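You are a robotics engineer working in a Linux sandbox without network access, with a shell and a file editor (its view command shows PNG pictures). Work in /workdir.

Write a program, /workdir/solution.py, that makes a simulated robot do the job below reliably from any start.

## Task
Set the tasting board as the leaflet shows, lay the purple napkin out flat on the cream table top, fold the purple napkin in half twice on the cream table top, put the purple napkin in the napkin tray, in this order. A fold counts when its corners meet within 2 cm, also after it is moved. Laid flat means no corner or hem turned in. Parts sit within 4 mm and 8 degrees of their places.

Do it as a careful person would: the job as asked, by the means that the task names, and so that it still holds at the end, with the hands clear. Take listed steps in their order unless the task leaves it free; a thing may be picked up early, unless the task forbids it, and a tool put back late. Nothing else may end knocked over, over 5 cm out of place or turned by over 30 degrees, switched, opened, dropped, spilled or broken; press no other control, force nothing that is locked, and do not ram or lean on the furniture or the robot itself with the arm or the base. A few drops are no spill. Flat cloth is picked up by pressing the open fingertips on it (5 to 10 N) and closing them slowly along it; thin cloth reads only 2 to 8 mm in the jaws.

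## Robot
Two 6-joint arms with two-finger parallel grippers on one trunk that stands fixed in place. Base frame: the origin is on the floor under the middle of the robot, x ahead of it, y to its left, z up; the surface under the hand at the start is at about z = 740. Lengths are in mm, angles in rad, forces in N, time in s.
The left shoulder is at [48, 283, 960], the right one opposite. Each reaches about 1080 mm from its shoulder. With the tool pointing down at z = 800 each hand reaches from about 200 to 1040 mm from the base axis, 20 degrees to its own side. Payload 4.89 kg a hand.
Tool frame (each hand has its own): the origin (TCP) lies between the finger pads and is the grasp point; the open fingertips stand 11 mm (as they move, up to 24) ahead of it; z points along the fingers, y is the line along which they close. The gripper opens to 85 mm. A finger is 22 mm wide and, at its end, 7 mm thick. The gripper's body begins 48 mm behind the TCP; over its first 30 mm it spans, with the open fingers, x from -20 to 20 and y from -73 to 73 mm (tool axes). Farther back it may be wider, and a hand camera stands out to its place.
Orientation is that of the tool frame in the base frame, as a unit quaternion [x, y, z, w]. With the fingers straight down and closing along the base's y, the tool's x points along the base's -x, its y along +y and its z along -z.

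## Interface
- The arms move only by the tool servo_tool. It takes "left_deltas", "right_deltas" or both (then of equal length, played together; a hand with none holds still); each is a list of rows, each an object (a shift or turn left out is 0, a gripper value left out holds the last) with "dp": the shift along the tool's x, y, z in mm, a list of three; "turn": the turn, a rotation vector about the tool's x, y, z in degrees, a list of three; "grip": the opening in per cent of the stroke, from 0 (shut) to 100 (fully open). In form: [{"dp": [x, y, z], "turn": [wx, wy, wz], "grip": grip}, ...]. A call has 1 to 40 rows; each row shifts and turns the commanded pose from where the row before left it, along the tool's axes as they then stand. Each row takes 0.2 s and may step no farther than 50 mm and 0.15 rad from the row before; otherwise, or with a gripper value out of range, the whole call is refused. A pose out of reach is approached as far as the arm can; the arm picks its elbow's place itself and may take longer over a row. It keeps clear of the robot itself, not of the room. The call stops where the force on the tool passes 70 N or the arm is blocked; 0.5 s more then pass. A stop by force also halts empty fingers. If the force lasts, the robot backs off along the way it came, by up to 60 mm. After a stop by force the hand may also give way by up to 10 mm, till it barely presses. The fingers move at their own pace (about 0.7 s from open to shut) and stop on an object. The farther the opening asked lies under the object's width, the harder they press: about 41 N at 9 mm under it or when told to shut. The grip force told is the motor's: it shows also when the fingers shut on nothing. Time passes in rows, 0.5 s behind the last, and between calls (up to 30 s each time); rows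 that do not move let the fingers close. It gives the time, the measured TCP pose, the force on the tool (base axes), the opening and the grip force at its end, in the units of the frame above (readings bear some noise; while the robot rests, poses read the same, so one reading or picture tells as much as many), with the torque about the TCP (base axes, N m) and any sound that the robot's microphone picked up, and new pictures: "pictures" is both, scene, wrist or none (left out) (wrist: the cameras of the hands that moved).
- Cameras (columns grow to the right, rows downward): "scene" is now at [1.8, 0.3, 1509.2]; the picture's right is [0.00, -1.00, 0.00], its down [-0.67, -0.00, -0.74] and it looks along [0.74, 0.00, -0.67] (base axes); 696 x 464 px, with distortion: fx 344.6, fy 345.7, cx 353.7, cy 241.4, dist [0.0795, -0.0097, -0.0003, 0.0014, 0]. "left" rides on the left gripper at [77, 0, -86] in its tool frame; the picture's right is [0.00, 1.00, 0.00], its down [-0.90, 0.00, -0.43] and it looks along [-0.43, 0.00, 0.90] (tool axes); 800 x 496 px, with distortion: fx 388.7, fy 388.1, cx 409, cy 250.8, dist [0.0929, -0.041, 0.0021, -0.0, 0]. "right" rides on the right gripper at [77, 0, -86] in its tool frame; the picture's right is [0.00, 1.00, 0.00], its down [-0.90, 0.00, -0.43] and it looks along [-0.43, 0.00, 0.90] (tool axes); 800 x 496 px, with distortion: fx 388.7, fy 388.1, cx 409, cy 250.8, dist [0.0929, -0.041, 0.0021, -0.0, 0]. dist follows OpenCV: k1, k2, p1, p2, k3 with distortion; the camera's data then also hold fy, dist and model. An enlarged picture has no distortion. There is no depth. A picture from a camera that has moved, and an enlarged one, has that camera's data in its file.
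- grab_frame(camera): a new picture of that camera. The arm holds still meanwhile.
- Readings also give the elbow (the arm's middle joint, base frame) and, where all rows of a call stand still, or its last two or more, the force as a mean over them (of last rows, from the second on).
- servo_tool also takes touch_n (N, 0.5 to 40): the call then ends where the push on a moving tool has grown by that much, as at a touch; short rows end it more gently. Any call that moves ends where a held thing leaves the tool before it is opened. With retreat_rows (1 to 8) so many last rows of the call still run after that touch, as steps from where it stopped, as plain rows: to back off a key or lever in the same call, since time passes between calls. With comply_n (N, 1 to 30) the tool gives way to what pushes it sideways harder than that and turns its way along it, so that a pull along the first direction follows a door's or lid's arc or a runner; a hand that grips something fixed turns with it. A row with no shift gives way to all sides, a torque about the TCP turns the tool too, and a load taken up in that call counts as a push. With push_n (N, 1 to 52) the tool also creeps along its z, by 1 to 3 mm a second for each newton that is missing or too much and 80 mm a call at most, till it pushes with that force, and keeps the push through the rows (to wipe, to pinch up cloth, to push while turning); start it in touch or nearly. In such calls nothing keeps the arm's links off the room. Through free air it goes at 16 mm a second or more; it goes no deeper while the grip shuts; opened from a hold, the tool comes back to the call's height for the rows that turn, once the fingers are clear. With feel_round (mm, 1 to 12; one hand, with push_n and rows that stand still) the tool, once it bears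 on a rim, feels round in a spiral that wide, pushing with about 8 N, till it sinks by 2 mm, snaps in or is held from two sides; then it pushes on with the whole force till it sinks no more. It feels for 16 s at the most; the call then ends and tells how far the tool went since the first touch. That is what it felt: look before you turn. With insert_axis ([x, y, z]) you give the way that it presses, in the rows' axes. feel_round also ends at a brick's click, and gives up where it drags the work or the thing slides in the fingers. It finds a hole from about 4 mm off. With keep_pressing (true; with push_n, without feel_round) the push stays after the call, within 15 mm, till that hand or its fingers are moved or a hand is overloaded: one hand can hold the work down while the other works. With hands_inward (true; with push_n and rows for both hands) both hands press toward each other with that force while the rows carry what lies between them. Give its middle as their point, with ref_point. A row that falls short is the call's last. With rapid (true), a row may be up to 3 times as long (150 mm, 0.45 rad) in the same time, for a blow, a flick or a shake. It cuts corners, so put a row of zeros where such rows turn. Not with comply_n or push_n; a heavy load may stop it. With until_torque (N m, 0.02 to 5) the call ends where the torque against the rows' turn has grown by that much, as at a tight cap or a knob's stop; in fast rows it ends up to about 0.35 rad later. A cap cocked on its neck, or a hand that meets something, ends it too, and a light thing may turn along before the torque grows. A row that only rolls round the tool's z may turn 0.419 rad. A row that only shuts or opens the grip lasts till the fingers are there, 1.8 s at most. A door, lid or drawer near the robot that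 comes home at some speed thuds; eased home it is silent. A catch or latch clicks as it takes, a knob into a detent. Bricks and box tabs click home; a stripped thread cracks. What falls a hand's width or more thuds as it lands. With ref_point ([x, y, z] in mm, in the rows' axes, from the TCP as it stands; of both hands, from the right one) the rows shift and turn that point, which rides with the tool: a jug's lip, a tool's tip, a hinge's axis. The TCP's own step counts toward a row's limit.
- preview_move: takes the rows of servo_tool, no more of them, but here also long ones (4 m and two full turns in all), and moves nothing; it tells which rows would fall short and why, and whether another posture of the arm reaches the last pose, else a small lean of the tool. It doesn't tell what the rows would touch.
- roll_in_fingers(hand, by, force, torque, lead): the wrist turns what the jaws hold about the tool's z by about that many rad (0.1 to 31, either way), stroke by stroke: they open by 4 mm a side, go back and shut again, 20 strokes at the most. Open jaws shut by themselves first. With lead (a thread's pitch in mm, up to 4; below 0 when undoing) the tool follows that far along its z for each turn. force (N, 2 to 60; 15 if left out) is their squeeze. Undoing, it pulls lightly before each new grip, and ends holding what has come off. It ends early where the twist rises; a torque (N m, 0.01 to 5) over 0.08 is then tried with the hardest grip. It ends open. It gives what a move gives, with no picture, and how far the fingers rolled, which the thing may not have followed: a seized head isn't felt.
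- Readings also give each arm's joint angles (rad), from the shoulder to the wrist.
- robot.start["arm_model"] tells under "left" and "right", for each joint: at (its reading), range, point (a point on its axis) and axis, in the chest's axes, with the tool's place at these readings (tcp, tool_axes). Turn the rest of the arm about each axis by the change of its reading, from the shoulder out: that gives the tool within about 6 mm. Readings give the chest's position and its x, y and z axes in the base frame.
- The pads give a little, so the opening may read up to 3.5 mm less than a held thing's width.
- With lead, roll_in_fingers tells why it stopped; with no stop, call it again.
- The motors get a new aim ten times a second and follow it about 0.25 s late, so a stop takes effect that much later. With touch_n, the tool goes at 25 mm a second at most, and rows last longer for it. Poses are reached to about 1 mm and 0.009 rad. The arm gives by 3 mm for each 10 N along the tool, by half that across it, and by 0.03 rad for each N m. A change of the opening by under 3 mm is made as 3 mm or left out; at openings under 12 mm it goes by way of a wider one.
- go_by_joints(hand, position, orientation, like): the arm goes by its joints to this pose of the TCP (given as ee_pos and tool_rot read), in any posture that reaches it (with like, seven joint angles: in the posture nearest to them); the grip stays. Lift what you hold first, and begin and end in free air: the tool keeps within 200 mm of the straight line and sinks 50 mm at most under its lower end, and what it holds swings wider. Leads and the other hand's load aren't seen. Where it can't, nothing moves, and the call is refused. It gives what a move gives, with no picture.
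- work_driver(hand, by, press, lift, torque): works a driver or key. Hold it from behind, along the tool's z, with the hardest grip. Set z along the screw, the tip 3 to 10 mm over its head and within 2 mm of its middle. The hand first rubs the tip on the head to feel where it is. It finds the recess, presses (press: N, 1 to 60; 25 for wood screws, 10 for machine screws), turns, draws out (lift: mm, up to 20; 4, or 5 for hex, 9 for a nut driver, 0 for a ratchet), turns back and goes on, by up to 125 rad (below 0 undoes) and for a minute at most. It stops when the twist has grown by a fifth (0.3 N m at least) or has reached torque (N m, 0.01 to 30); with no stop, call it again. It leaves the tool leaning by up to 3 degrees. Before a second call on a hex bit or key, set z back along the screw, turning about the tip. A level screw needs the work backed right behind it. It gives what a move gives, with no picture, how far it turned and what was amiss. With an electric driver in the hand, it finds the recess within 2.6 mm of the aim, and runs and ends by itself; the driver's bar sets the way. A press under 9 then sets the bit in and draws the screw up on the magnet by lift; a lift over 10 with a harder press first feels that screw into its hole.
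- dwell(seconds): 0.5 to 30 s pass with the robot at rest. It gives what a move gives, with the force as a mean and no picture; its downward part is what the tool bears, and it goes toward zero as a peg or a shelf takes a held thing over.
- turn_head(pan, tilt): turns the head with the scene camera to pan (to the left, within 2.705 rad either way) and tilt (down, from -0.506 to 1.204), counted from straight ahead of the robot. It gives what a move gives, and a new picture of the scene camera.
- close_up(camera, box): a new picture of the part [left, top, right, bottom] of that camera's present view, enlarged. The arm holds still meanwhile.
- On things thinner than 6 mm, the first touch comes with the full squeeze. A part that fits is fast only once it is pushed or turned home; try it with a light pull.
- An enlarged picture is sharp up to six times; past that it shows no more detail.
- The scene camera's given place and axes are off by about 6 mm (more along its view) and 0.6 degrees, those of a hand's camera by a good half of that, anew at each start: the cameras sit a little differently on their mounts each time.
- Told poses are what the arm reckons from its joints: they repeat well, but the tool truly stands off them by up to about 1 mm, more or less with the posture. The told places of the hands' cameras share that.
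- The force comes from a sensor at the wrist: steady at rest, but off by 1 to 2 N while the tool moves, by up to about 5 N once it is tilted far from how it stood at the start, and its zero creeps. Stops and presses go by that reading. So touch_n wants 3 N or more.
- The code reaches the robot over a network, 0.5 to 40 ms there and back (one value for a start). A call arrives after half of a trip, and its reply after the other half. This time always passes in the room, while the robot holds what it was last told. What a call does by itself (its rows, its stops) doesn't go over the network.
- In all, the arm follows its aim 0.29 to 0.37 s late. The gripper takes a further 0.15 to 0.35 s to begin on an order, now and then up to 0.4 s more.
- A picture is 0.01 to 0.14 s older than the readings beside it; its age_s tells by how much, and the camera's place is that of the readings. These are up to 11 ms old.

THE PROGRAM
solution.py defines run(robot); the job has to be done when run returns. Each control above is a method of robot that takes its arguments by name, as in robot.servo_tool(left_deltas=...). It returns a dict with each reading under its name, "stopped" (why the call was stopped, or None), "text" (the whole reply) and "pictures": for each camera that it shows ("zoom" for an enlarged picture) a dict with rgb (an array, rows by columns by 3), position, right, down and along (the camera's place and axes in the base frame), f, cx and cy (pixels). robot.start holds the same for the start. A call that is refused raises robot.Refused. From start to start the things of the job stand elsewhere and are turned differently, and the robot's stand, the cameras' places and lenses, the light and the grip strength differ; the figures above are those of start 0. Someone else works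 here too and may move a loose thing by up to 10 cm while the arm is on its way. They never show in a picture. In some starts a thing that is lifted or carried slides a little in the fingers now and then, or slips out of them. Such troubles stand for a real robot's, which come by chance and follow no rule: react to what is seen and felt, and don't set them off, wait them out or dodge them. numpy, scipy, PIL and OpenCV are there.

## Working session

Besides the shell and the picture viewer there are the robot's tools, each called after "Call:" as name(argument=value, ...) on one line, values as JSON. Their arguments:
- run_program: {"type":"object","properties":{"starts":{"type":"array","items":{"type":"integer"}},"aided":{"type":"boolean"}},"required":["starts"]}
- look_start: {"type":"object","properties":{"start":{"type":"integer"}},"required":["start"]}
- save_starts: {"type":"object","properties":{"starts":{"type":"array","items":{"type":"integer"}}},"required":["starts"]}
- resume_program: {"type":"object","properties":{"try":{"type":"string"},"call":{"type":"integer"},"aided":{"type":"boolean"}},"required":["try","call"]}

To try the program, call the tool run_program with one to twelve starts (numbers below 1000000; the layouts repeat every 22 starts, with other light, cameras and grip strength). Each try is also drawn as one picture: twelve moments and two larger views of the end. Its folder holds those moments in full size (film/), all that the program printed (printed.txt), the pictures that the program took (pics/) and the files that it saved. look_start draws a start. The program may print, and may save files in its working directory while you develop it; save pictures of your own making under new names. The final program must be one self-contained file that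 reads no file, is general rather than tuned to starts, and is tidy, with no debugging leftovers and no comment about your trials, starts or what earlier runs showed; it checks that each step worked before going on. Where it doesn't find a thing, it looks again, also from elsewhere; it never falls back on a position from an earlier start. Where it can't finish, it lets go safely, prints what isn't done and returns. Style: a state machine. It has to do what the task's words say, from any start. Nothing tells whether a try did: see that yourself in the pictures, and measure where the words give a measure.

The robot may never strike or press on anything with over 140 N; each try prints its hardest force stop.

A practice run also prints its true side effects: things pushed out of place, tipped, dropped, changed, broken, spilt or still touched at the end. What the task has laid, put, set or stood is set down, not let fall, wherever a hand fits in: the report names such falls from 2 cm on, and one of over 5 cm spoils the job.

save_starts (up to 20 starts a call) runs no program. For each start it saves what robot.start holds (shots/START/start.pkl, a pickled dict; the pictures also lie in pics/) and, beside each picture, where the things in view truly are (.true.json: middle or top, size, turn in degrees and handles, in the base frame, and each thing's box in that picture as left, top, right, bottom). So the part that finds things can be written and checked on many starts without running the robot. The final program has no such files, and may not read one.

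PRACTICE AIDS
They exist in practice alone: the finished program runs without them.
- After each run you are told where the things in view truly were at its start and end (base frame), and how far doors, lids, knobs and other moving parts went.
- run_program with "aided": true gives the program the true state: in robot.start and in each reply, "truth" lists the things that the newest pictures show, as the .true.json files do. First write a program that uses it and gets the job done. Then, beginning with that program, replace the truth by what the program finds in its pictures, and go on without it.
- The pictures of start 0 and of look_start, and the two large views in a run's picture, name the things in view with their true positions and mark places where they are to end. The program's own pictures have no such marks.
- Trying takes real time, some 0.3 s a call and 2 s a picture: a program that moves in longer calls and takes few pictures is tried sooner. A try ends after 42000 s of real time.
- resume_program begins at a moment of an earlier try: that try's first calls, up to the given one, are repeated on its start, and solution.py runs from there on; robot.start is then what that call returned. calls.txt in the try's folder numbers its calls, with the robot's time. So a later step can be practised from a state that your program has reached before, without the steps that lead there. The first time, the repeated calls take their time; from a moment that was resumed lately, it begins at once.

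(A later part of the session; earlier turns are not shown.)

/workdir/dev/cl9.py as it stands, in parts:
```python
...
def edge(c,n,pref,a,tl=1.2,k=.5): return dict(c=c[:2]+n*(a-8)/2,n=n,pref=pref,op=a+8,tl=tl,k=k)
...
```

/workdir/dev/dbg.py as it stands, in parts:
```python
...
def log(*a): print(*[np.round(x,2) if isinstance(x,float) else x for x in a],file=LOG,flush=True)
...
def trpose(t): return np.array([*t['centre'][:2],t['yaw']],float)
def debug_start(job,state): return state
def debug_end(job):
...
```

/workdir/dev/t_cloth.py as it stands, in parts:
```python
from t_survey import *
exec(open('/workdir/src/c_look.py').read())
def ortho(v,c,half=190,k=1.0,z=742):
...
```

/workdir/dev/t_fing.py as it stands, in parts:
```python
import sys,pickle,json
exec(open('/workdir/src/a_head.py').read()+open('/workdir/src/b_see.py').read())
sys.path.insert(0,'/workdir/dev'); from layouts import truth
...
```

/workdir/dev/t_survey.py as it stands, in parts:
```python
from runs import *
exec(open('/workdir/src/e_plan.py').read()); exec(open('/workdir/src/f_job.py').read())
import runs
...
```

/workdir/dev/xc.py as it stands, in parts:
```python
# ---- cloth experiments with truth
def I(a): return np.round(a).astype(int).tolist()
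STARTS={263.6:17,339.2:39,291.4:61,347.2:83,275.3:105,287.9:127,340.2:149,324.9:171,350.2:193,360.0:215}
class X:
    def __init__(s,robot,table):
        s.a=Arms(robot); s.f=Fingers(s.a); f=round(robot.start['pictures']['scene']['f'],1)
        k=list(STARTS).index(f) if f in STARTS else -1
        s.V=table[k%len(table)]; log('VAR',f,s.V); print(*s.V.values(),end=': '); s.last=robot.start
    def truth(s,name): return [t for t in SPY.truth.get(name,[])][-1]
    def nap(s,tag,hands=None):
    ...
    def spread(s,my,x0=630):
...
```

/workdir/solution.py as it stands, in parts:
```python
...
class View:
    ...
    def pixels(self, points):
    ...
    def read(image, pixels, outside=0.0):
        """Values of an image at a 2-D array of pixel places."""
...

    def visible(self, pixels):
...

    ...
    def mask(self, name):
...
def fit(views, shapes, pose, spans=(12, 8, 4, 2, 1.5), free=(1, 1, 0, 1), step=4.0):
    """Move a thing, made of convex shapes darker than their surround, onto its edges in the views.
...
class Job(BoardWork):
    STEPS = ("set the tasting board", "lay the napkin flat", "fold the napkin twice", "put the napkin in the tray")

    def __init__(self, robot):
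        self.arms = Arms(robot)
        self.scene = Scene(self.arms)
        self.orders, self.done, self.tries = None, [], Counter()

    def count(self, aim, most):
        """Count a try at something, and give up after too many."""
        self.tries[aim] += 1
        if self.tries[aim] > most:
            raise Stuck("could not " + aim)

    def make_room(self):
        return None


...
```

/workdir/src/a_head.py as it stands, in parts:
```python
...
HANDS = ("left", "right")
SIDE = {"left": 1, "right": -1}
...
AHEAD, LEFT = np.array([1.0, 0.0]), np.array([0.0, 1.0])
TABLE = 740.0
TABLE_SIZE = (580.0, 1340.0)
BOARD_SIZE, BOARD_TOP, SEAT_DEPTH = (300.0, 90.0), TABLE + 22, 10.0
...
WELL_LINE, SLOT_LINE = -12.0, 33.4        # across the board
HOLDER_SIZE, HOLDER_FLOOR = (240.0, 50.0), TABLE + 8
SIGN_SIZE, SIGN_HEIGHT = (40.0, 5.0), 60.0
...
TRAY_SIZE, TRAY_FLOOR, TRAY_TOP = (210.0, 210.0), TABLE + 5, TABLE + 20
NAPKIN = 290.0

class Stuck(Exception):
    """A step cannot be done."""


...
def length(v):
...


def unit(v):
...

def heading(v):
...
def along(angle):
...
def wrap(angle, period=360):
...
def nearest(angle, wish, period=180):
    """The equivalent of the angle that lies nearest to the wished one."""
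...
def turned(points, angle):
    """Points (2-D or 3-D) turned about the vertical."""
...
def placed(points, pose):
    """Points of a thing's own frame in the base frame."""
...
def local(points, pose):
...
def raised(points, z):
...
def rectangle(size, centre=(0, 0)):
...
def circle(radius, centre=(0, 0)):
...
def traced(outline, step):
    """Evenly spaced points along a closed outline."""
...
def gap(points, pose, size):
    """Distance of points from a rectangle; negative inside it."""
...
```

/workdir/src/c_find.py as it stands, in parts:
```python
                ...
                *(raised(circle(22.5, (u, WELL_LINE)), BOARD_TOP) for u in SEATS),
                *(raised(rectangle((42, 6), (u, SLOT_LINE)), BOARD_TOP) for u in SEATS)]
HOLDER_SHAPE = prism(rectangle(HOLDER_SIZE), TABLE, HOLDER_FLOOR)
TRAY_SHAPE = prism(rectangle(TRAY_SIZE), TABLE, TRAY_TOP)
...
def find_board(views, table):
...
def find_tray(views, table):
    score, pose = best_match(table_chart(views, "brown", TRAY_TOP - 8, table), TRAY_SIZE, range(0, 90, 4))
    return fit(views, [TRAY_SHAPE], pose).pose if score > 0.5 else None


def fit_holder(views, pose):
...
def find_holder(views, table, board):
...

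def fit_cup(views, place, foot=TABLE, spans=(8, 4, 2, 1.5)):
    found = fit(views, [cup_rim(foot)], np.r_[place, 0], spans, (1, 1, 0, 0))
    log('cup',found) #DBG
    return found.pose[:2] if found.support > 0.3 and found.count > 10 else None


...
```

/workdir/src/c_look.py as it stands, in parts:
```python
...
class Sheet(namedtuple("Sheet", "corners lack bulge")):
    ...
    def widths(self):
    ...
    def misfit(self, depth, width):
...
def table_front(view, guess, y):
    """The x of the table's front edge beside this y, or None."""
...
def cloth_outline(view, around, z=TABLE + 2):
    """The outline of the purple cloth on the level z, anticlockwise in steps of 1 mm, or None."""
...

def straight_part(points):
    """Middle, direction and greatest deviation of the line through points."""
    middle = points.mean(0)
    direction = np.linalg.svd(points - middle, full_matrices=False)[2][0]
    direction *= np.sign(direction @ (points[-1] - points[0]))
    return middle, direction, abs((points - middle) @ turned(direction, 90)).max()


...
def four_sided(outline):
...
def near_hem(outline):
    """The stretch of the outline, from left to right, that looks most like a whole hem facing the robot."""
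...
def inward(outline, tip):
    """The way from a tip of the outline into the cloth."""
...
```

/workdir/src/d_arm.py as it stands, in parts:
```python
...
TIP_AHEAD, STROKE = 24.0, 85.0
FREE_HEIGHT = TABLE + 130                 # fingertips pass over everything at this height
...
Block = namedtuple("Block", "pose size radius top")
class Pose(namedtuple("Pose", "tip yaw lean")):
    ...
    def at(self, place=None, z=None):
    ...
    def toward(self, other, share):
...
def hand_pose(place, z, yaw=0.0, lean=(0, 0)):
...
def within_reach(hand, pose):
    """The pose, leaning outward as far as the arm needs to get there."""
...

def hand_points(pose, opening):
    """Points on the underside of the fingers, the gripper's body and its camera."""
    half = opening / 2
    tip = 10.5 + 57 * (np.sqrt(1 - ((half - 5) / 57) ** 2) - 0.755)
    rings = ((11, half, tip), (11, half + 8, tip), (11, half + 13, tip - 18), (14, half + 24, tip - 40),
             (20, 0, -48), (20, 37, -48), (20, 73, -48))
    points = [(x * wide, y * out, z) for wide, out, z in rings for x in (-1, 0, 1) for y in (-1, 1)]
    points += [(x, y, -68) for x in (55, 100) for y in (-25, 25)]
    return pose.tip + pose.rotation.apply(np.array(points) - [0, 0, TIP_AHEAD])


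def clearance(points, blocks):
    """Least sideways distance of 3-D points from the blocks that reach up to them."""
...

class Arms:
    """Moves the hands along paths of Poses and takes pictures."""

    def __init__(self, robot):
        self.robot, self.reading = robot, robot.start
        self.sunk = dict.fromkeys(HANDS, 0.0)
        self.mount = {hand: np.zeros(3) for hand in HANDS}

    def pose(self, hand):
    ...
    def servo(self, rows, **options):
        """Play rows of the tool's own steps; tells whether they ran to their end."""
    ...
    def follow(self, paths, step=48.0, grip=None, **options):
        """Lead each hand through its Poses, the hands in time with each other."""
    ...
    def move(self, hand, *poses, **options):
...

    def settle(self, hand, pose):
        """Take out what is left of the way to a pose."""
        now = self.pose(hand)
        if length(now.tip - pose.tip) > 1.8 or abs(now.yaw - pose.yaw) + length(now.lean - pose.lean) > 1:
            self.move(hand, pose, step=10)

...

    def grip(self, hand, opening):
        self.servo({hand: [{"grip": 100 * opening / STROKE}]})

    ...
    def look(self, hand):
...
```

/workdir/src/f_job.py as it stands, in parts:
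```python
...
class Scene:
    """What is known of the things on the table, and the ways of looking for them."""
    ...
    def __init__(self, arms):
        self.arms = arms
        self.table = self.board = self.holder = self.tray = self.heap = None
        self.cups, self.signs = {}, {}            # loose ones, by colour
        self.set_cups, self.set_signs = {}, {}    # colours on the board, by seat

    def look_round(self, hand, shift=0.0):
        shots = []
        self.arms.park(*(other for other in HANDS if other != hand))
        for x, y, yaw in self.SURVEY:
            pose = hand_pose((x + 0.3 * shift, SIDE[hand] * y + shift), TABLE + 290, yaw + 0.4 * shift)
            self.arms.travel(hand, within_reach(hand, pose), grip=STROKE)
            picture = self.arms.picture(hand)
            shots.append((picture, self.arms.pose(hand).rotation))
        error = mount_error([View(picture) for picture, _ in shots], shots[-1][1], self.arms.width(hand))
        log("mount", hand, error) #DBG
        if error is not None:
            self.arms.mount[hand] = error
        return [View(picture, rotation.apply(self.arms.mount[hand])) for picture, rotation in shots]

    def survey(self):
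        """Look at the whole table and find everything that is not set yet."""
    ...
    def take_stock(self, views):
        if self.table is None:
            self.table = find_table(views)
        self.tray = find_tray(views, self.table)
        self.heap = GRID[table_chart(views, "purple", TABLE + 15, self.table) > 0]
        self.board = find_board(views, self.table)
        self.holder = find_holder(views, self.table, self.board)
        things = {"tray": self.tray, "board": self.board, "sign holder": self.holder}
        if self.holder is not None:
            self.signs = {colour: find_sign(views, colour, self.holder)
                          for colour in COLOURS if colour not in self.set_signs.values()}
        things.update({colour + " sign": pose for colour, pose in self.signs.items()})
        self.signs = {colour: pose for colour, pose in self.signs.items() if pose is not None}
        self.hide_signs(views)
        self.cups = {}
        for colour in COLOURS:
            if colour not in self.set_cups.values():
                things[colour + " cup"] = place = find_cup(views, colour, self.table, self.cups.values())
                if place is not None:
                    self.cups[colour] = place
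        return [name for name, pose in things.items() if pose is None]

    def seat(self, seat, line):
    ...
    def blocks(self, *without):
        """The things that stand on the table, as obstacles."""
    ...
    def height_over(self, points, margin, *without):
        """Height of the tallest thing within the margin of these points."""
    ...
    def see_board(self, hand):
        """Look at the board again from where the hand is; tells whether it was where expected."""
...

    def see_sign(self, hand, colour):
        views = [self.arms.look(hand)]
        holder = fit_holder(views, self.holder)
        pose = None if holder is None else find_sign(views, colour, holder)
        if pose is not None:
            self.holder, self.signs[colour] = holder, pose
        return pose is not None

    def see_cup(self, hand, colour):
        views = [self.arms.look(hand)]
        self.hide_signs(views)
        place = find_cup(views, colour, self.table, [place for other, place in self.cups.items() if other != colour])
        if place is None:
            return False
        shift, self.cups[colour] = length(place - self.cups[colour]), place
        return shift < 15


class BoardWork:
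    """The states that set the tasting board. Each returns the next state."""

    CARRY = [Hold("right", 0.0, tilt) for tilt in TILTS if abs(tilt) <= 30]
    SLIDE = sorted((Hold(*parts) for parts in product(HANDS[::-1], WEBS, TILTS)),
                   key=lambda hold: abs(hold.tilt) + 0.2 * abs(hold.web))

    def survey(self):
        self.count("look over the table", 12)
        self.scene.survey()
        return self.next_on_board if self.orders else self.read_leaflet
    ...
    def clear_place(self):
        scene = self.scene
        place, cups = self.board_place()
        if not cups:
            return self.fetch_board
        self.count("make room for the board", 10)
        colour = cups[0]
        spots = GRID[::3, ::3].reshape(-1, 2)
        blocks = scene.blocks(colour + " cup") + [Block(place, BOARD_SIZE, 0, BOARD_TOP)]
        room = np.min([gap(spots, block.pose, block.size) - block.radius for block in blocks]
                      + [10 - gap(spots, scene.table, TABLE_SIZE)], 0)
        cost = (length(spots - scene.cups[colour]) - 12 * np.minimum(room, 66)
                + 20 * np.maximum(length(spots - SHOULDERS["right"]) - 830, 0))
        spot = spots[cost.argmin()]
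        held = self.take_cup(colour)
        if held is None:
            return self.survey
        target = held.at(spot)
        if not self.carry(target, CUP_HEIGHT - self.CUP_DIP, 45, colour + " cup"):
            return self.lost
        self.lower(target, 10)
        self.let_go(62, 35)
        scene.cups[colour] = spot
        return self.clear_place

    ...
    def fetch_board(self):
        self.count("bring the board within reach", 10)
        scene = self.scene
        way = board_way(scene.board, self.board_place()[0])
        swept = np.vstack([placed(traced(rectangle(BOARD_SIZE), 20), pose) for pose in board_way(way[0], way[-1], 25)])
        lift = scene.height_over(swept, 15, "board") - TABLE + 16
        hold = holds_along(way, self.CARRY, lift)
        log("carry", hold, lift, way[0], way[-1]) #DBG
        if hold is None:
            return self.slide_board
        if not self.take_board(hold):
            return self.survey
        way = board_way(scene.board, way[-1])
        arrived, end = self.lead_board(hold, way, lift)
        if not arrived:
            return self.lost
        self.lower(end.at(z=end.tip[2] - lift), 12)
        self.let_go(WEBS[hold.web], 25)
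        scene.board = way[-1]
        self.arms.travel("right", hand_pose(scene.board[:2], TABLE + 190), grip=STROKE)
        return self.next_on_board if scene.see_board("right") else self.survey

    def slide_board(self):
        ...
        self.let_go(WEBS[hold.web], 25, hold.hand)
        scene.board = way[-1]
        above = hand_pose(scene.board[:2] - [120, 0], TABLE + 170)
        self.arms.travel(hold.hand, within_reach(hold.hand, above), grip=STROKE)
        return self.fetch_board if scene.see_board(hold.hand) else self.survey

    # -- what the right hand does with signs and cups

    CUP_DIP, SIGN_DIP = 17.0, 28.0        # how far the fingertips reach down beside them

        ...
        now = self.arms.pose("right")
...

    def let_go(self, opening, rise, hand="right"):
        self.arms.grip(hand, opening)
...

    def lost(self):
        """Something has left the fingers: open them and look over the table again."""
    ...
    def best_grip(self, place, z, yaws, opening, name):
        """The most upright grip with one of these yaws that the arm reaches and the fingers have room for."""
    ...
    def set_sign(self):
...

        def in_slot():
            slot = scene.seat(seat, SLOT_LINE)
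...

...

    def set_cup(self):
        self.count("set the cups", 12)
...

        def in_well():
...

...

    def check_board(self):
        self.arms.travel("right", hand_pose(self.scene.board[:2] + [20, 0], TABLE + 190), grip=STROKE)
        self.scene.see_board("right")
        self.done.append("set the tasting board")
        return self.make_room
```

View /workdir/pics/a.png

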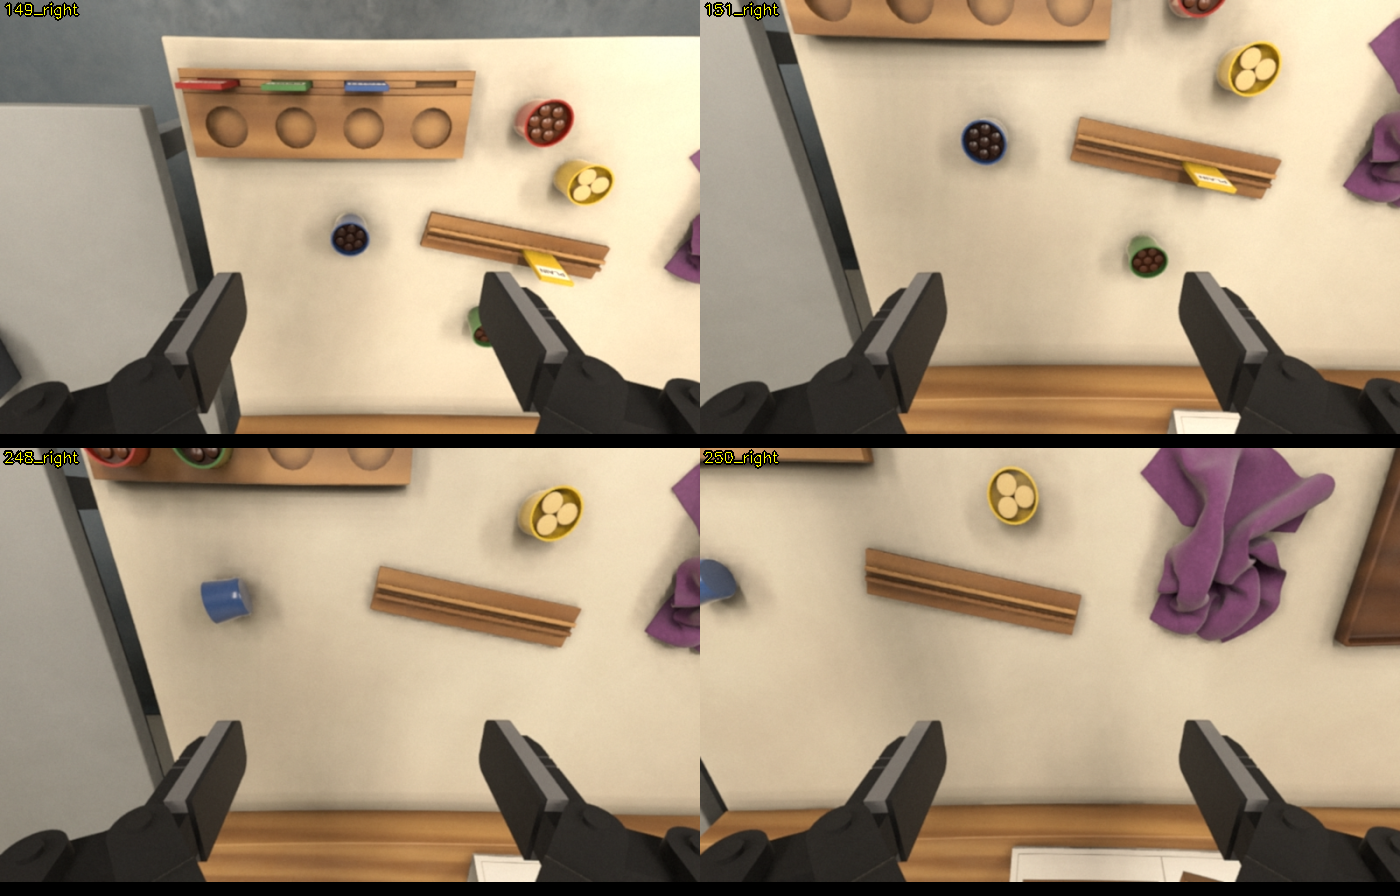

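```bash
cd /workdir; python3 - <<'E'
def sub(f,a,b,n=1):
    s=open(f).read(); assert a in s,(f,a); open(f,'w').write(s.replace(a,b,n))
def between(f,a,b,new):
    s=open(f).read(); i=s.index(a); j=s.index(b,i) if b else len(s); open(f,'w').write(s[:i]+new+s[j:])

# --- finders
sub('src/c_find.py','''def fit_cup(views''','''def strip_end(view, end, outward, width):
    """Where a dark strip on the board's top really ends, near the expected middle of its end."""
    shape = raised(rectangle((10, width), (-5, 0)), BOARD_TOP)
    found = fit([view], [shape], np.r_[end, heading(outward)], (3, 2, 1.2, 1), (1, 1, 0, 0), 0.7)
    log('strip',found.pose[:2]-end,found.support) #DBG
    return found.pose[:2] if found.support > 0.3 and length(found.pose[:2] - end) < 4.5 else end


def fit_cup(views''')
sub('src/c_find.py','rectangle((42, 6), (u, SLOT_LINE))','rectangle(SLOT_SIZE, (u, SLOT_LINE))')
sub('src/a_head.py','HOLDER_SIZE, HOLDER_FLOOR','SLOT_SIZE = (42.0, 6.0)\nHOLDER_SIZE, HOLDER_FLOOR')
sub('src/c_find.py','''    return fit(views, [TRAY_SHAPE], pose).pose if score > 0.5 else None''','''    log('trayscore',score) #DBG
    return fit(views, [TRAY_SHAPE], pose).pose if score > 0.5 else None''')

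# --- arms
sub('src/d_arm.py','''def hand_points(pose, opening):
    """Points on the underside of the fingers, the gripper's body and its camera."""
    half = opening / 2
    tip = 10.5 + 57 * (np.sqrt(1 - ((half - 5) / 57) ** 2) - 0.755)
''','''def fingers_ahead(opening):
    """How far the fingertips stand ahead of the tool's origin; they draw back as they open."""
    return 10.5 + 57 * (np.sqrt(1 - ((opening / 2 - 5) / 57) ** 2) - 0.755)


def hand_points(pose, opening):
    """Points on the underside of the fingers, the gripper's body and its camera."""
    half, tip = opening / 2, fingers_ahead(opening)
''')
between('src/d_arm.py','    def settle(','    def grip(','''    def settle(self, hand, pose, slack=1.8):
        """Take out what is left of the way to a pose."""
        now = self.pose(hand)
        if length(now.tip - pose.tip) > slack or abs(now.yaw - pose.yaw) + length(now.lean - pose.lean) > 1:
            self.move(hand, pose, step=10)

    def travel(self, goals, height=FREE_HEIGHT, **options):
        """Take each hand up, over and down to its pose."""
        def high(hand, pose):
            return within_reach(hand, pose.at(z=max(pose.tip[2], height)))

        return self.follow({hand: [high(hand, self.pose(hand)), high(hand, goal), goal]
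                            for hand, goal in goals.items()}, **options)

    @staticmethod
    def home(hand):
        return hand_pose((560, SIDE[hand] * 470), TABLE + 260)

    def park(self, *hands):
        away = {hand: self.home(hand) for hand in hands if length(self.pose(hand).tip - self.home(hand).tip) > 10}
        if away:
            self.travel(away)

''')
sub('src/d_arm.py','''class Arms:''','''def other(hand):
    return HANDS[1 - HANDS.index(hand)]


class Arms:''')
import re
s=open('src/f_job.py').read()
s=re.sub(r'arms\.travel\(("right"|hand|hold\.hand), (.*), grip=STROKE\)',r'arms.travel({\1: \2}, grip=STROKE)',s)
s=s.replace('park(*(other for other in HANDS if other != hand))','park(other(hand))')
s=s.replace('[place for other, place in self.cups.items() if other != colour]','[place for name, place in self.cups.items() if name != colour]')
s=s.replace('''        self.table = self.board = self.holder = self.tray = self.heap = None
''','''        self.table = self.board = self.holder = self.tray = self.heap = None
        self.front = self.lane = None             # x of the table's edge, y of the napkin's work place
''')
open('src/f_job.py','w').write(s)
sub('src/f_job.py','''

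class BoardWork:''','''
    def way_to_slot(self, hand, seat, foot):
        """The shift that takes a held sign, standing on the board near foot, over its slot."""
        view = self.arms.look(hand)
        slot = self.seat(seat, SLOT_LINE)
        outward = along(nearest(slot[2], heading(view.origin[:2] - foot)))
        slot_end = strip_end(view, slot[:2] + outward * SLOT_SIZE[0] / 2, outward, SLOT_SIZE[1])
        sign_end = strip_end(view, foot + outward * SIGN_SIZE[0] / 2, outward, SIGN_SIZE[1])
        return slot_end - sign_end - outward * (SLOT_SIZE[0] - SIGN_SIZE[0]) / 2

    def see_front(self):
        """Find the table's front edge from close by."""
        guess = self.table[0] - TABLE_SIZE[0] / 2
        for y in self.lane + np.array([0, 150, -150]):
            self.arms.travel({"left": hand_pose((guess + 85, y), TABLE + 95)}, grip=STROKE)
            self.front = table_front(self.arms.look("left"), guess, y)
            log("FRONT", self.front) #DBG
            if self.front is not None:
                return
        raise Stuck("the table's edge is not found")

    def see_napkin(self, around=None, z=TABLE + 2):
        """Look straight down on the napkin; gives its whole outline."""
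        around = np.array([self.front + NAPKIN / 2, self.lane]) if around is None else around
        for _ in range(4):
            above = within_reach("left", hand_pose(around - [60, 0], TABLE + 360))
            self.arms.travel({"left": above, "right": self.arms.home("right")}, TABLE + 200, grip=STROKE)
            view = self.arms.look("left")
            outline = cloth_outline(view, around, z)
            debug_napkin(outline) #DBG
            if outline is None:
                self.survey()
                around = self.heap.mean(0)
            elif in_full_view(view, outline[outline[:, 0] > self.front + 15], z):
                seen = table_front(view, self.front, around[1])
                return outline + [0 if seen is None else self.front - seen, 0]
            else:
                around = np.maximum(outline.mean(0) + [40, 0], [self.front + NAPKIN / 2, -np.inf])
        raise Stuck("the napkin is not in full view")

    def see_tray(self, hand):
        view = self.arms.look(hand)
        view.hidden |= cv2.dilate(np.uint8(view.mask("purple")), np.ones((9, 9)))
        tray = find_tray([view], self.table)
        if tray is not None:
            self.tray = tray
        return tray is not None


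class BoardWork:''')
sub('src/f_job.py','''        return [name for name, pose in things.items() if pose is None]''','''        return [name for name, pose in things.items() if pose is None] + ["napkin"] * (len(self.heap) < 100)''')
sub('src/c_look.py','''def straight_part(''','''def in_full_view(view, outline, z):
    """Tells whether the view shows what lies all round the outline."""
    return len(outline) > 0 and view.visible(view.pixels(raised(outline[::4, None] + circle(6)[::6], z))).all()


def straight_part(''')

# --- board work
between('src/f_job.py','    CUP_DIP, SIGN_DIP =','    def let_go(','''    CUP_DIP, SIGN_DIP = 26.0, 42.0        # how far the fingertips reach down beside them

    def carry(self, target, hanging, margin, name):
        """Take what the hand holds to above the target, no higher than the things on the way ask for."""
        now = self.arms.pose("right")
        poses = [now.toward(target, share) for share in np.linspace(0, 1, int(length(target.tip - now.tip) / 25) + 2)]
        tops = np.array([self.scene.height_over(pose.tip[None], margin + 25, name) for pose in poses])
        heights = np.maximum.accumulate(np.maximum(tops + hanging + np.where(tops > TABLE, 24, 12), now.tip[2]))
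        path = [within_reach("right", pose.at(z=z)) for pose, z in zip(poses, heights)]
        return self.lead(path[:1], 10) and self.lead(path, 28)

    def lead(self, path, step):
        """Move what the right hand holds; tells whether it is still held."""
        width = self.arms.width("right")
        return self.arms.move("right", *path, step=step) and self.arms.holds("right", width - 3, width + 3)

    def lower(self, pose, above, force=5, step=2.5):
        """Go down to the pose, the last part by touch; tells how far above it the hand stopped."""
        start = pose.at(z=min(pose.tip[2] + above, self.arms.pose("right").tip[2]))
        self.arms.move("right", start, step=15)
        self.arms.settle("right", start)
        self.arms.move("right", pose.at(z=pose.tip[2] - 4), step=step, touch_n=force)
        return self.arms.pose("right").tip[2] - pose.tip[2]

''')
between('src/f_job.py','''        def in_slot():''','''    def set_cup(self):''','''        def in_slot(aside=0.0):
            slot = scene.seat(seat, SLOT_LINE - aside)
            turn = wrap(slot[2] - sign[2])
            yaw = nearest(grip.yaw + turn, 0, 360)
            return hand_pose(slot[:2] + aside * along(yaw), BOARD_TOP - SEAT_DEPTH + SIGN_HEIGHT - self.SIGN_DIP,
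                             yaw, turned(grip.lean, turn))

        if not (self.lead([grip.at(z=grip.tip[2] + 14)], 5)
                and self.carry(in_slot(), SIGN_HEIGHT - self.SIGN_DIP, 30, colour + " sign")):
            return self.lost
        if not scene.see_board("right") and not scene.see_board_anew("right"):
            raise Stuck("the board is not found")
        if not self.insert_sign(seat, in_slot(7.5)):
            return self.lost
        self.let_go(24, self.SIGN_DIP + 10)
        scene.set_signs[seat] = colour
        return self.next_on_board

    def insert_sign(self, seat, beside):
        """Stand the held sign beside its slot, see the way from there and sink it in; False if it is lost."""
        arms = self.arms
        for nudge in ((0, 0), (0, 0), (0, 0.6), (0, -0.6), (0.8, 0), (-0.8, 0), (0, 1.2), (0, -1.2)):
            self.lower(beside.at(z=beside.tip[2] + SEAT_DEPTH), 24, 4)
            stand = arms.pose("right")
            way = self.scene.way_to_slot("right", seat, stand.tip[:2]) + turned(nudge, beside.yaw)
            over = beside.at(stand.tip[:2] + way, stand.tip[2] + 3)
            if not self.lead([stand.at(z=over.tip[2]), over], 4):
                return False
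            arms.settle("right", over, 0.3)
            arms.move("right", over.at(z=stand.tip[2] - SEAT_DEPTH - 3), step=1.5, touch_n=4)
            sunk = stand.tip[2] - arms.pose("right").tip[2]
            log("SIGN stand", stand.tip[2] - beside.tip[2] - SEAT_DEPTH, "way", way, "sunk", sunk, "off", arms.pose("right").tip[:2] - over.tip[:2]) #DBG
            if not arms.holds("right", 1, 7):
                return False
            if sunk > SEAT_DEPTH - 3:
                return True
            self.lead([arms.pose("right").at(z=stand.tip[2] + 5)], 5)
        raise Stuck("a sign does not go into its slot")

''')
sub('src/f_job.py','''    def see_sign(self''','''    def see_board_anew(self, hand):
        """Search all that the hand's camera shows for the board."""
        board = find_board([self.arms.look(hand)], self.table)
        if board is not None:
            self.board = np.r_[board[:2], nearest(board[2], self.board[2])]
        return board is not None

    def see_sign(self''')
sub('src/f_job.py','''        scene.see_board("right")
        short = self.lower(in_well(), SEAT_DEPTH + 5)''','''        if not scene.see_board("right") and not scene.see_board_anew("right"):
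            raise Stuck("the board is not found")
        short = self.lower(in_well(), SEAT_DEPTH + 22, step=3)''')
sub('src/f_job.py','''        self.lower(target, 10)
''','''        self.lower(target, 22)
''')
sub('src/f_job.py','''        self.lower(end.at(z=end.tip[2] - lift), 12)''','''        self.lower(end.at(z=end.tip[2] - lift), 15)''')
between('src/f_job.py','    def check_board(self):',None,'''    def check_board(self):
        self.scene.survey()
        self.done.add(SET)
        return self.make_room
''')
sub('src/a_head.py','''

class Stuck''','''
STEPS = SET, SPREAD, FOLD, STOW = ("set the tasting board", "lay the napkin flat", "fold the napkin twice",
                                   "put the napkin in the tray")


class Stuck''')
E
cat > src/g_cloth.py <<'E'


# ------------------------------------------------------------------ handling cloth

class Fingers:
    """What the hands do with cloth. Where both hands are named, they work together.

    Cloth is moved over the table under the fingertips, and picked up where it overhangs the table's edge.
    """

    TIP_BACK = 3.0                        # the fingertips shut this far in front of the table's edge

    def __init__(self, arms):
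        self.arms = arms

    def shove(self, paths, opening, push=9):
        """Press the fingertips on the cloth at the first pose of each path and slide it through the others."""
        arms, z = self.arms, TABLE + 10 - TIP_AHEAD + fingers_ahead(opening)
        arms.travel({hand: path[0].at(z=z + 30) for hand, path in paths.items()}, grip=opening)
        arms.follow({hand: [path[0].at(z=z)] for hand, path in paths.items()}, step=12)
        arms.servo({hand: [{}] * 4 for hand in paths}, push_n=push)
        arms.sunk = dict.fromkeys(HANDS, 0.0)
        arms.follow({hand: [pose.at(z=arms.pose(hand).tip[2]) for pose in path[1:] + path[-1:]]
                     for hand, path in paths.items()}, step=12, push_n=push)
        self.rise(paths)

    def rise(self, hands):
        """Lift the hands off the cloth; a stop as the cloth leaves the fingertips is no reason to stay."""
        for _ in range(3):
            poses = {hand: self.arms.pose(hand) for hand in hands}
            if self.arms.follow({hand: [pose.at(z=pose.tip[2] + up) for up in (12, 60)] for hand, pose in poses.items()}, step=20):
                return

    def scoop(self, front, ys, top):
        """Take the overhanging cloth between a finger that rises from below and one that stays at the height top."""
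        def pose(hand, x, z, opening):
            lean = 65 - max(SIDE[hand] * ys[hand] - 240, 0) / 10
            return hand_pose(np.array([front + x + np.cos(np.radians(lean)) * opening / 2, ys[hand]]),
                             TABLE + z + np.sin(np.radians(lean)) * opening / 2, -90 * SIDE[hand], (lean, 0))

        def go(way, opening, step):
            return self.arms.follow({hand: [pose(hand, x, z, opening) for x, z in way] for hand in ys}, step, opening)

        wide, narrow, x = top - TABLE + 32, max(top - TABLE + 4, 14), -self.TIP_BACK
        self.arms.travel({hand: pose(hand, -10, 110, wide) for hand in ys}, grip=wide)
        go([(-45, 30), (-40, -32), (-16, -32)], wide, 35)
        go([(x - 1, -32)], wide, 6)
        for z, share in ((-20, 0.3), (-10, 0.7), (-1, 1.0)):
            go([(x - 1, z)], wide + (narrow - wide) * share, 5)
        go([(x, 4)] * 5, 0, 5)
        for _ in range(2):
            if max(self.arms.width(hand) for hand in ys) > 8:
                self.arms.servo({hand: [{"grip": 0}] for hand in ys})
        return self.holding(ys)

    def holding(self, hands):
        return all(0.8 < self.arms.width(hand) < 9 for hand in hands)

    def lead(self, paths, step):
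        """Move the held cloth; tells whether every hand still has it."""
        paths = {hand: [within_reach(hand, pose) for pose in path] for hand, path in paths.items()}
        return self.arms.follow(paths, step) and self.holding(paths)

    def let_go(self, hands, way, sweep=12):
        """Open the fingers and draw them off the cloth's edge, which they brush out along the way."""
        poses = {hand: self.arms.pose(hand) for hand in hands}

        def drawn(steps):
            return {hand: [within_reach(hand, pose.at(pose.tip[:2] + way * ahead, pose.tip[2] + up)) for ahead, up in steps]
                    for hand, pose in poses.items()}

        self.arms.follow(drawn([(8, 2)] * 4), grip=22)
        self.arms.follow(drawn([(8 + sweep, 3), (22 + sweep, 30), (22 + sweep, 75)]), step=10)


def work_place(front, lane):
    """The part of the table over which the napkin is spread, turned and folded."""
    return Block(np.array([front + 160, lane, 0]), (320, 290), 22, TABLE)


def room_beside(place, pose, size):
    return gap(placed(traced(rectangle(size), 10), pose), place.pose, place.size).min() - place.radius


def plan_room(scene):
    """The y of the napkin's work place, and the shift that takes the empty sign holder out of it."""
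    front, options = scene.table[0] - TABLE_SIZE[0] / 2, []
    shifts = sorted((np.array([x, y, 0.0]) for x, y in product(range(0, 61, 20), range(0, -241, -10))), key=length)
    outline = raised(placed(traced(rectangle(HOLDER_SIZE), 15), scene.holder), TABLE)
    others = scene.blocks("holder", "napkin")
    shifts = [shift for shift in shifts if not shift.any() or (
        min(clearance(outline + shift * share, others) for share in (0.5, 1)) > 8
        and gap(outline + shift, scene.table, TABLE_SIZE).max() < -10)]
    for lane in range(-170, 171, 5):
        place = work_place(front, lane)
        room = min(room_beside(place, scene.tray, TRAY_SIZE), room_beside(place, scene.board, BOARD_SIZE) - 40)
        shift = min(shifts, key=lambda shift: length(shift) + 50 * max(8 - room_beside(place, scene.holder + shift, HOLDER_SIZE), 0))
        room = min(room, room_beside(place, scene.holder + shift, HOLDER_SIZE))
        options.append((0.2 * abs(lane) + 0.3 * length(shift) + 40 * shift.any() + 50 * max(4 - room, 0) - min(room, 25), lane, shift))
    return min(options, key=lambda option: option[0])[1:]


class NapkinWork:
    """The states that spread, fold and stow the napkin. Each returns the next state."""

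    OVERHANG, INSET = 22.0, 17.0          # of the edge that is picked up; of the fingers from its ends
    HALF = NAPKIN / 2

    def make_room(self):
        self.count("make room for the napkin", 6)
        scene = self.scene
        scene.lane, shift = plan_room(scene)
        log("LANE", scene.lane, shift) #DBG
        if shift.any():
            if self.holder_home is None:
                self.holder_home = scene.holder
            self.move_holder(scene.holder + shift)
            return self.make_room
        self.arms.park("right")
        scene.see_front()
        return self.inspect

    def move_holder(self, goal):
        """Slide the empty sign holder by its rails, and see where it has come to."""
        arms, scene = self.arms, self.scene
        arms.park("left")
        arms.travel({"right": within_reach("right", hand_pose(scene.holder[:2], TABLE + 160))}, grip=STROKE)
        if scene.see_holder("right"):
            start = scene.holder
            grip = self.best_grip(start[:2], HOLDER_FLOOR + 2, [nearest(start[2], -90), nearest(start[2], 90)], 36, "holder")
            arms.travel({"right": grip.at(z=grip.tip[2] + 20)}, grip=36)
            if arms.move("right", grip, touch_n=6):
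                arms.grip("right", 0)
            if arms.holds("right", 11, 21):
                turn = wrap(goal[2] - start[2], 180)
                self.lead([within_reach("right", hand_pose(goal[:2], grip.tip[2], grip.yaw + turn, turned(grip.lean, turn)))], 12)
                scene.holder = goal
            self.let_go(36, 25)
            arms.travel({"right": within_reach("right", hand_pose(scene.holder[:2], TABLE + 160))}, grip=STROKE)
            if scene.see_holder("right"):
                return
        scene.survey()

    # -- spreading

    def inspect(self):
        """See how the napkin lies, and choose what brings it nearer to lying flat."""
        self.count("lay the napkin flat", 24)
        self.done -= {SPREAD, FOLD}
        self.outline = self.scene.see_napkin()
        self.sheet, hem = four_sided(self.outline), near_hem(self.outline)
        log("SHEET", self.sheet.depths, self.sheet.widths, self.sheet.lack, self.sheet.bulge, "hem", hem[0], hem[-1], len(hem)) #DBG
        if self.outline[:, 0].min() < self.scene.front + 2:
            return self.draw_back
        if self.sheet.misfit(NAPKIN, NAPKIN) < 12 and self.sheet.lack < 9 and self.sheet.bulge < 10:
            self.done.add(SPREAD)
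            return self.fold_once
        chord = hem[0] - hem[-1]
        if chord[1] > NAPKIN - 14 - 25 * max(self.tries["straighten"] - 1, 0) and abs(chord[0]) < 50:
            return self.lay_out
        return self.straighten_hem

    def draw_back(self):
        """Draw cloth that hangs over the edge back onto the table."""
        inner = cv2.minAreaRect(np.float32(self.outline))
        sheet, shift = self.sheet, np.array([35.0, 0])
        if sheet.widths.min() > 250 and sheet.depths.min() > 200:
            shift[0] = np.clip(self.scene.front + NAPKIN + 12 - sheet.far[:, 0].min(), 15, 70)
            self.slide(sheet, shift, 0.0, lead=-55)
        else:
            pose = hand_pose(np.maximum(inner[0], [self.scene.front + 40, -np.inf]), TABLE, -90)
            self.fingers.shove({"left": [pose, pose.at(pose.tip[:2] + shift)]}, 50)
        return self.inspect

    def straighten_hem(self):
        """Draw the two near corners apart and toward the table's edge."""
        self.tries["straighten"] += 1
        scene, hem = self.scene, near_hem(self.outline)
        left, right = (tip + 13 * inward(self.outline, tip) for tip in hem[[0, -1]])
        middle, spacing, turn = (left + right) / 2, length(left - right), heading(left - right) - 90
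        paths = {hand: [] for hand in HANDS}
        for share, hand in product(np.linspace(0, 1, 7), HANDS):
            early, late = min(2 * share, 1), share ** 2
            centre = middle + (np.array([scene.front + 36, scene.lane]) - middle) * [late, early]
            place = centre + turned(LEFT, turn * (1 - late)) * SIDE[hand] * (spacing + (NAPKIN - 10 - spacing) * early) / 2
            place[0] = max(place[0], scene.front + (20 if share else 0))
            paths[hand].append(hand_pose(place, TABLE, turn * (1 - late) - 90 * SIDE[hand]))
        self.fingers.shove(paths, VARIANT["open"], VARIANT["push"])
        return self.inspect

    def lay_out(self):
        """Lift the napkin by its near hem and draw it over the table's edge until it lies spread."""
        self.tries["straighten"] = 0
        scene, fingers, hem = self.scene, self.fingers, near_hem(self.outline)
        half = min(length(hem[0] - hem[-1]), NAPKIN) / 2 - VARIANT["inset"]
        spots = {"left": hem[int(VARIANT["inset"])], "right": hem[-int(VARIANT["inset"])]}
        ys = {hand: scene.lane + SIDE[hand] * half for hand in HANDS}
        fingers.shove({hand: [hand_pose(place + [48, -8 * SIDE[hand]], TABLE, -90 * SIDE[hand])
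                              for place in (spots[hand], np.array([scene.front - self.OVERHANG - 2, ys[hand]]))]
                       for hand in HANDS}, VARIANT["open"])
        held = fingers.scoop(scene.front, ys, TABLE + 8)
        debug_hands("scooped") #DBG
        if not held:
            return self.put_down
        end = NAPKIN + 12 - self.OVERHANG + fingers.TIP_BACK
        for way, step in ((((-3, 40, 60), (0, 170, 30), (-15, 325, 0), (-45, 325, 0), (-45, 140, 0)), 30),
                          (((30, 60, -10), (end - 40, 22, -10), (end, 6, -10)), 18)):
            if not fingers.lead({hand: [hand_pose((scene.front + x, ys[hand]), TABLE + z, -90 * SIDE[hand], (lean, 0))
                                        for x, z, lean in way] for hand in HANDS}, step):
                return self.put_down
            debug_hands("lay") #DBG
        fingers.let_go(HANDS, AHEAD, VARIANT["sweep"])
        return self.inspect

    def put_down(self):
        """A hand has missed or lost the cloth: lay what is still held on the table and start anew."""
        arms, scene = self.arms, self.scene
        poses = {hand: arms.pose(hand) for hand in HANDS}
        if max(pose.tip[2] for pose in poses.values()) < TABLE + 15:
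            self.fingers.let_go(HANDS, -AHEAD)
            return self.inspect
        holders = [hand for hand in HANDS if self.fingers.holding([hand])]
        arms.park(*(hand for hand in HANDS if hand not in holders))
        if holders:
            self.fingers.lead({hand: [hand_pose((scene.front + x, poses[hand].tip[1]), z, poses[hand].yaw)
                                      for x, z in ((150, max(poses[hand].tip[2], TABLE + 150)), (300, TABLE + 10))]
                               for hand in holders}, 18)
            self.fingers.let_go(holders, AHEAD)
        return self.inspect

    # -- folding

    def slide(self, sheet, shift, turn, lead=0.0):
        """Move the napkin as a whole: turn it about its middle and shift it."""
        across, deep = unit(sheet.near[0] - sheet.near[1]), unit(sheet.far.mean(0) - sheet.near.mean(0))
        if max(sheet.widths.mean(), sheet.depths.mean()) < 220:
            holds = {"left": hand_pose(sheet.centre, TABLE, heading(deep))}
        else:
            way = across if sheet.widths.mean() > 220 else deep
            holds = {hand: hand_pose(sheet.centre - lead * deep + SIDE[hand] * 95 * way, TABLE, heading(way) - 90 - 90 * SIDE[hand])
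                     for hand in HANDS}
        shares = np.linspace(0, 1, int(abs(turn) / 10) + 2)
        self.fingers.shove({hand: [hand_pose(sheet.centre + shift * share + turned(pose.tip[:2] - sheet.centre, turn * share),
                                             TABLE, pose.yaw + turn * share) for share in shares]
                            for hand, pose in holds.items()}, 70)

    def bring_to_edge(self, overhang):
        """Slide the napkin until its near side overhangs the table's edge; gives it as it then lies, or None."""
        scene, sheet = self.scene, self.sheet
        depths, width = sheet.depths, sheet.widths.mean()
        for _ in range(5):
            turn = 90 - heading(sheet.near[0] - sheet.near[1])
            middle = sheet.centre + turned(sheet.near.mean(0) - sheet.centre, turn)
            shift = np.array([scene.front - overhang, scene.lane]) - middle
            log("EDGE", shift, turn) #DBG
            if abs(sheet.near[:, 0] - scene.front + overhang).max() < 4.5 and abs(shift[1]) < 15:
                return sheet
            self.slide(sheet, shift + 2 * unit(shift), turn, 55 * (min(width, depths.mean()) > 220))
            seen = four_sided(scene.see_napkin())
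            if abs(seen.widths[0] - width) > 20 or abs(seen.depths - depths).max() > 45:
                return None
            near = seen.far + unit(seen.near - seen.far) * depths[:, None]
            sheet = seen._replace(corners=np.array([seen.far[0], *near, seen.far[1]]))
        return None

    ARC = ((0.05, 0.09), (0.25, 0.36), (0.45, 0.45), (0.62, 0.38), (0.74, 0.28), (0.88, 0.135), (0.97, 0.045), (1.0, 0.0))

    def fold(self, layers):
        """Lay the near side onto the far side; tells whether the hands got it there."""
        scene, fingers = self.scene, self.fingers
        sheet = self.bring_to_edge(self.OVERHANG)
        if sheet is None:
            return False
        half = max(sheet.widths[1] / 2 - self.INSET, 58)
        ys = {hand: sheet.near[:, 1].mean() + SIDE[hand] * half for hand in HANDS}
        held = fingers.scoop(scene.front, ys, TABLE + 2 + 4 * layers)
        debug_hands("scooped") #DBG
        paths = {}
        for hand, near, far in zip(HANDS, sheet.near, sheet.far):
            start = self.arms.pose(hand)
            way = far + (start.tip[:2] - near) * [-1, 1] + [VARIANT["lead"], 0] - start.tip[:2]
            paths[hand] = [hand_pose(start.tip[:2] + way * share, TABLE + 2 + 4 * layers + way[0] * height, start.yaw,
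                                     start.lean + (np.array([-15, 0]) - start.lean) * min(share / 0.74, 1))
                           for share, height in self.ARC]
        if not (held and fingers.lead(paths, 16)):
            return False
        debug_hands("over") #DBG
        fingers.let_go(HANDS, AHEAD, 0)
        return True

    def fold_once(self):
        self.count("fold the napkin", 6)
        if not self.fold(1):
            return self.put_down
        sheet = self.sheet = four_sided(self.scene.see_napkin())
        log("STRIP", sheet.depths, sheet.widths, sheet.lack, sheet.bulge) #DBG
        if sheet.misfit(self.HALF, NAPKIN) > 25:
            raise Stuck("the first fold is askew")
        return self.turn_strip

    def turn_strip(self):
        scene, sheet = self.scene, self.sheet
        self.slide(sheet, np.array([scene.front + self.HALF + 18, scene.lane]) - sheet.centre, -heading(sheet.near[0] - sheet.near[1]))
        sheet = self.sheet = four_sided(scene.see_napkin())
        log("TURNED", sheet.depths, sheet.widths, sheet.lack, sheet.bulge) #DBG
        return self.fold_again

    def fold_again(self):
        if not self.fold(2):
            raise Stuck("the second fold has failed")
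        sheet = self.sheet = four_sided(self.scene.see_napkin())
        log("QUARTER", sheet.depths, sheet.widths, sheet.lack, sheet.bulge) #DBG
        if sheet.misfit(self.HALF, self.HALF) > 25:
            raise Stuck("the second fold is askew")
        self.done.add(FOLD)
        return self.stow

    # -- into the tray

    def stow(self):
        """Carry the folded napkin by its last crease and lay it in the tray."""
        self.count("put the napkin in the tray", 4)
        arms, scene, fingers = self.arms, self.scene, self.fingers
        sheet = self.bring_to_edge(self.OVERHANG + 6)
        if sheet is None or not fingers.scoop(scene.front, {"left": sheet.near[:, 1].mean()}, TABLE + 25):
            raise Stuck("the folded napkin cannot be picked up")

        def over_tray(ahead, z, lean):
            way = nearest(scene.tray[2], 180, 90)
            return hand_pose(scene.tray[:2] + along(way) * ahead, TRAY_FLOOR + z, way - 270, -lean * along(way))

        start = arms.pose("left")
        lift = [hand_pose(start.tip[:2] + [x, 0], TABLE + z, -90, (lean, 0)) for x, z, lean in ((25, 50, 55), (90, 160, 20), (100, 190, 10))]
        held = fingers.lead({"left": lift + [over_tray(0, 190, 10)]}, 18)
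        log("TRAY", scene.see_tray("left"), scene.tray) #DBG
        way = ((-150, 185, 10), (-150, 120, 15), (-85, 55, 25), (0, 30, 30), (50, 9, 30))
        if not (held and fingers.lead({"left": [over_tray(*step) for step in way]}, 14)):
            raise Stuck("the folded napkin has slipped")
        fingers.let_go(["left"], along(nearest(scene.tray[2], 180, 90)), 8)
        return self.check_tray

    def check_tray(self):
        scene = self.scene
        outline = scene.see_napkin(scene.tray[:2], TRAY_FLOOR + 5)
        sheet = four_sided(outline)
        log("STOWED", sheet.depths, sheet.widths, sheet.lack, sheet.bulge, local(sheet.centre, scene.tray), gap(outline, scene.tray, TRAY_SIZE).max()) #DBG
        self.done.add(STOW)
        return self.tidy_up

    def tidy_up(self):
        if self.holder_home is not None and length(self.scene.holder[:2] - self.holder_home[:2]) > 15:
            self.count("put the sign holder back", 4)
            self.move_holder(self.holder_home)
            return self.tidy_up
        return None
E
cat > src/z_run.py <<'E'


class Job(BoardWork, NapkinWork):
    """The state machine's memory."""

    def __init__(self, robot):
        self.arms = Arms(robot)
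        self.scene, self.fingers = Scene(self.arms), Fingers(self.arms)
        self.orders = self.outline = self.sheet = self.holder_home = None
        self.done, self.tries = set(), Counter()

    def count(self, aim, most):
        """Count a try at something, and give up after too many."""
        self.tries[aim] += 1
        if self.tries[aim] > most:
            raise Stuck("could not " + aim)

    def withdraw(self):
        """Set down whatever is held, and take the hands out of the way."""
        arms = self.arms
        for hand in HANDS:
            if arms.holds(hand, 0.8, STROKE):
                now = arms.pose(hand)
                arms.move(hand, now.at(z=TABLE + 6), touch_n=5)
                self.let_go(min(arms.width(hand) + 20, STROKE), 50, hand)
        arms.park(*HANDS)


def run(robot):
    job = Job(robot)
    state = job.survey
    state = debug_start(job, state) #DBG
    try:
        while state:
            log("STATE", state.__name__) #DBG
            state = state()
    except (Stuck, robot.Refused) as reason:
        print("Stopped:", reason)
    job.withdraw()
    undone = [step for step in STEPS if step not in job.done]
    print("Not done: " + "; ".join(undone) if undone else "All done.")
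    debug_end(job) #DBG
E
python3 - <<'E'
def sub(f,a,b,n=1):
    s=open(f).read(); assert a in s,(f,a); open(f,'w').write(s.replace(a,b,n))
sub('/workdir/src/f_job.py','''    def see_sign(self''','''    def see_holder(self, hand):
        views = [self.arms.look(hand)]
        holder = fit_holder(views, self.holder)
        if holder is None:
            holder = find_holder(views, self.table, self.board)
        if holder is not None:
            self.holder = holder
        return holder is not None

    def see_sign(self''')
sub('/workdir/dev/dbg.py','''def debug_start(job,state): return state''','''def I(a): return np.round(a).astype(int).tolist()
VARIANT=dict(open=0,push=9,inset=22,sweep=12,lead=0)
def debug_napkin(outline,tag='look'):
    for t in getattr(SPY,'now',[]):
        if t['name']=='purple napkin': log('   NAP',tag,I(t['own_corners']),t['lies_open'],t['top_z'])
def debug_hands(tag):
    SPY.grab_frame(camera='scene'); debug_napkin(None,tag)
def debug_start(job,state): return state''')
E
cat > dev/x5.py <<'E'

def debug_start(job,state):
    k=int(round(SPY.start['pictures']['scene']['f']*10))
    VARIANT.update(open=(0,16)[k%2],inset=(20,28)[k//2%2],sweep=(4,22)[k//4%2]); log('VAR',VARIANT); print(*VARIANT.values())
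    return state
E
dev/build.sh dev/x5.py; python3 -m pyflakes solution.py 2>/dev/null | head; grep -n "travel(" src/f_job.py
```

```text
1779 solution.py
22:            self.arms.travel({hand: within_reach(hand, pose)}, grip=STROKE)
153:            self.arms.travel({"left": hand_pose((guess + 85, y), TABLE + 95)}, grip=STROKE)
165:            self.arms.travel({"left": above, "right": self.arms.home("right")}, TABLE + 200, grip=STROKE)
275:        arms.travel({hand: within_reach(hand, grip._replace(tip=grip.tip - [40, 0, -110], lean=grip.lean * 0))}, grip=STROKE)
318:        self.arms.travel({"right": hand_pose(scene.board[:2], TABLE + 190)}, grip=STROKE)
334:        self.arms.travel({hold.hand: within_reach(hold.hand, above)}, grip=STROKE)
391:        arms.travel({"right": within_reach("right", grip.at(z=FREE_HEIGHT))}, grip=STROKE)
411:        arms.travel({"right": within_reach("right", facing)}, grip=STROKE)
```

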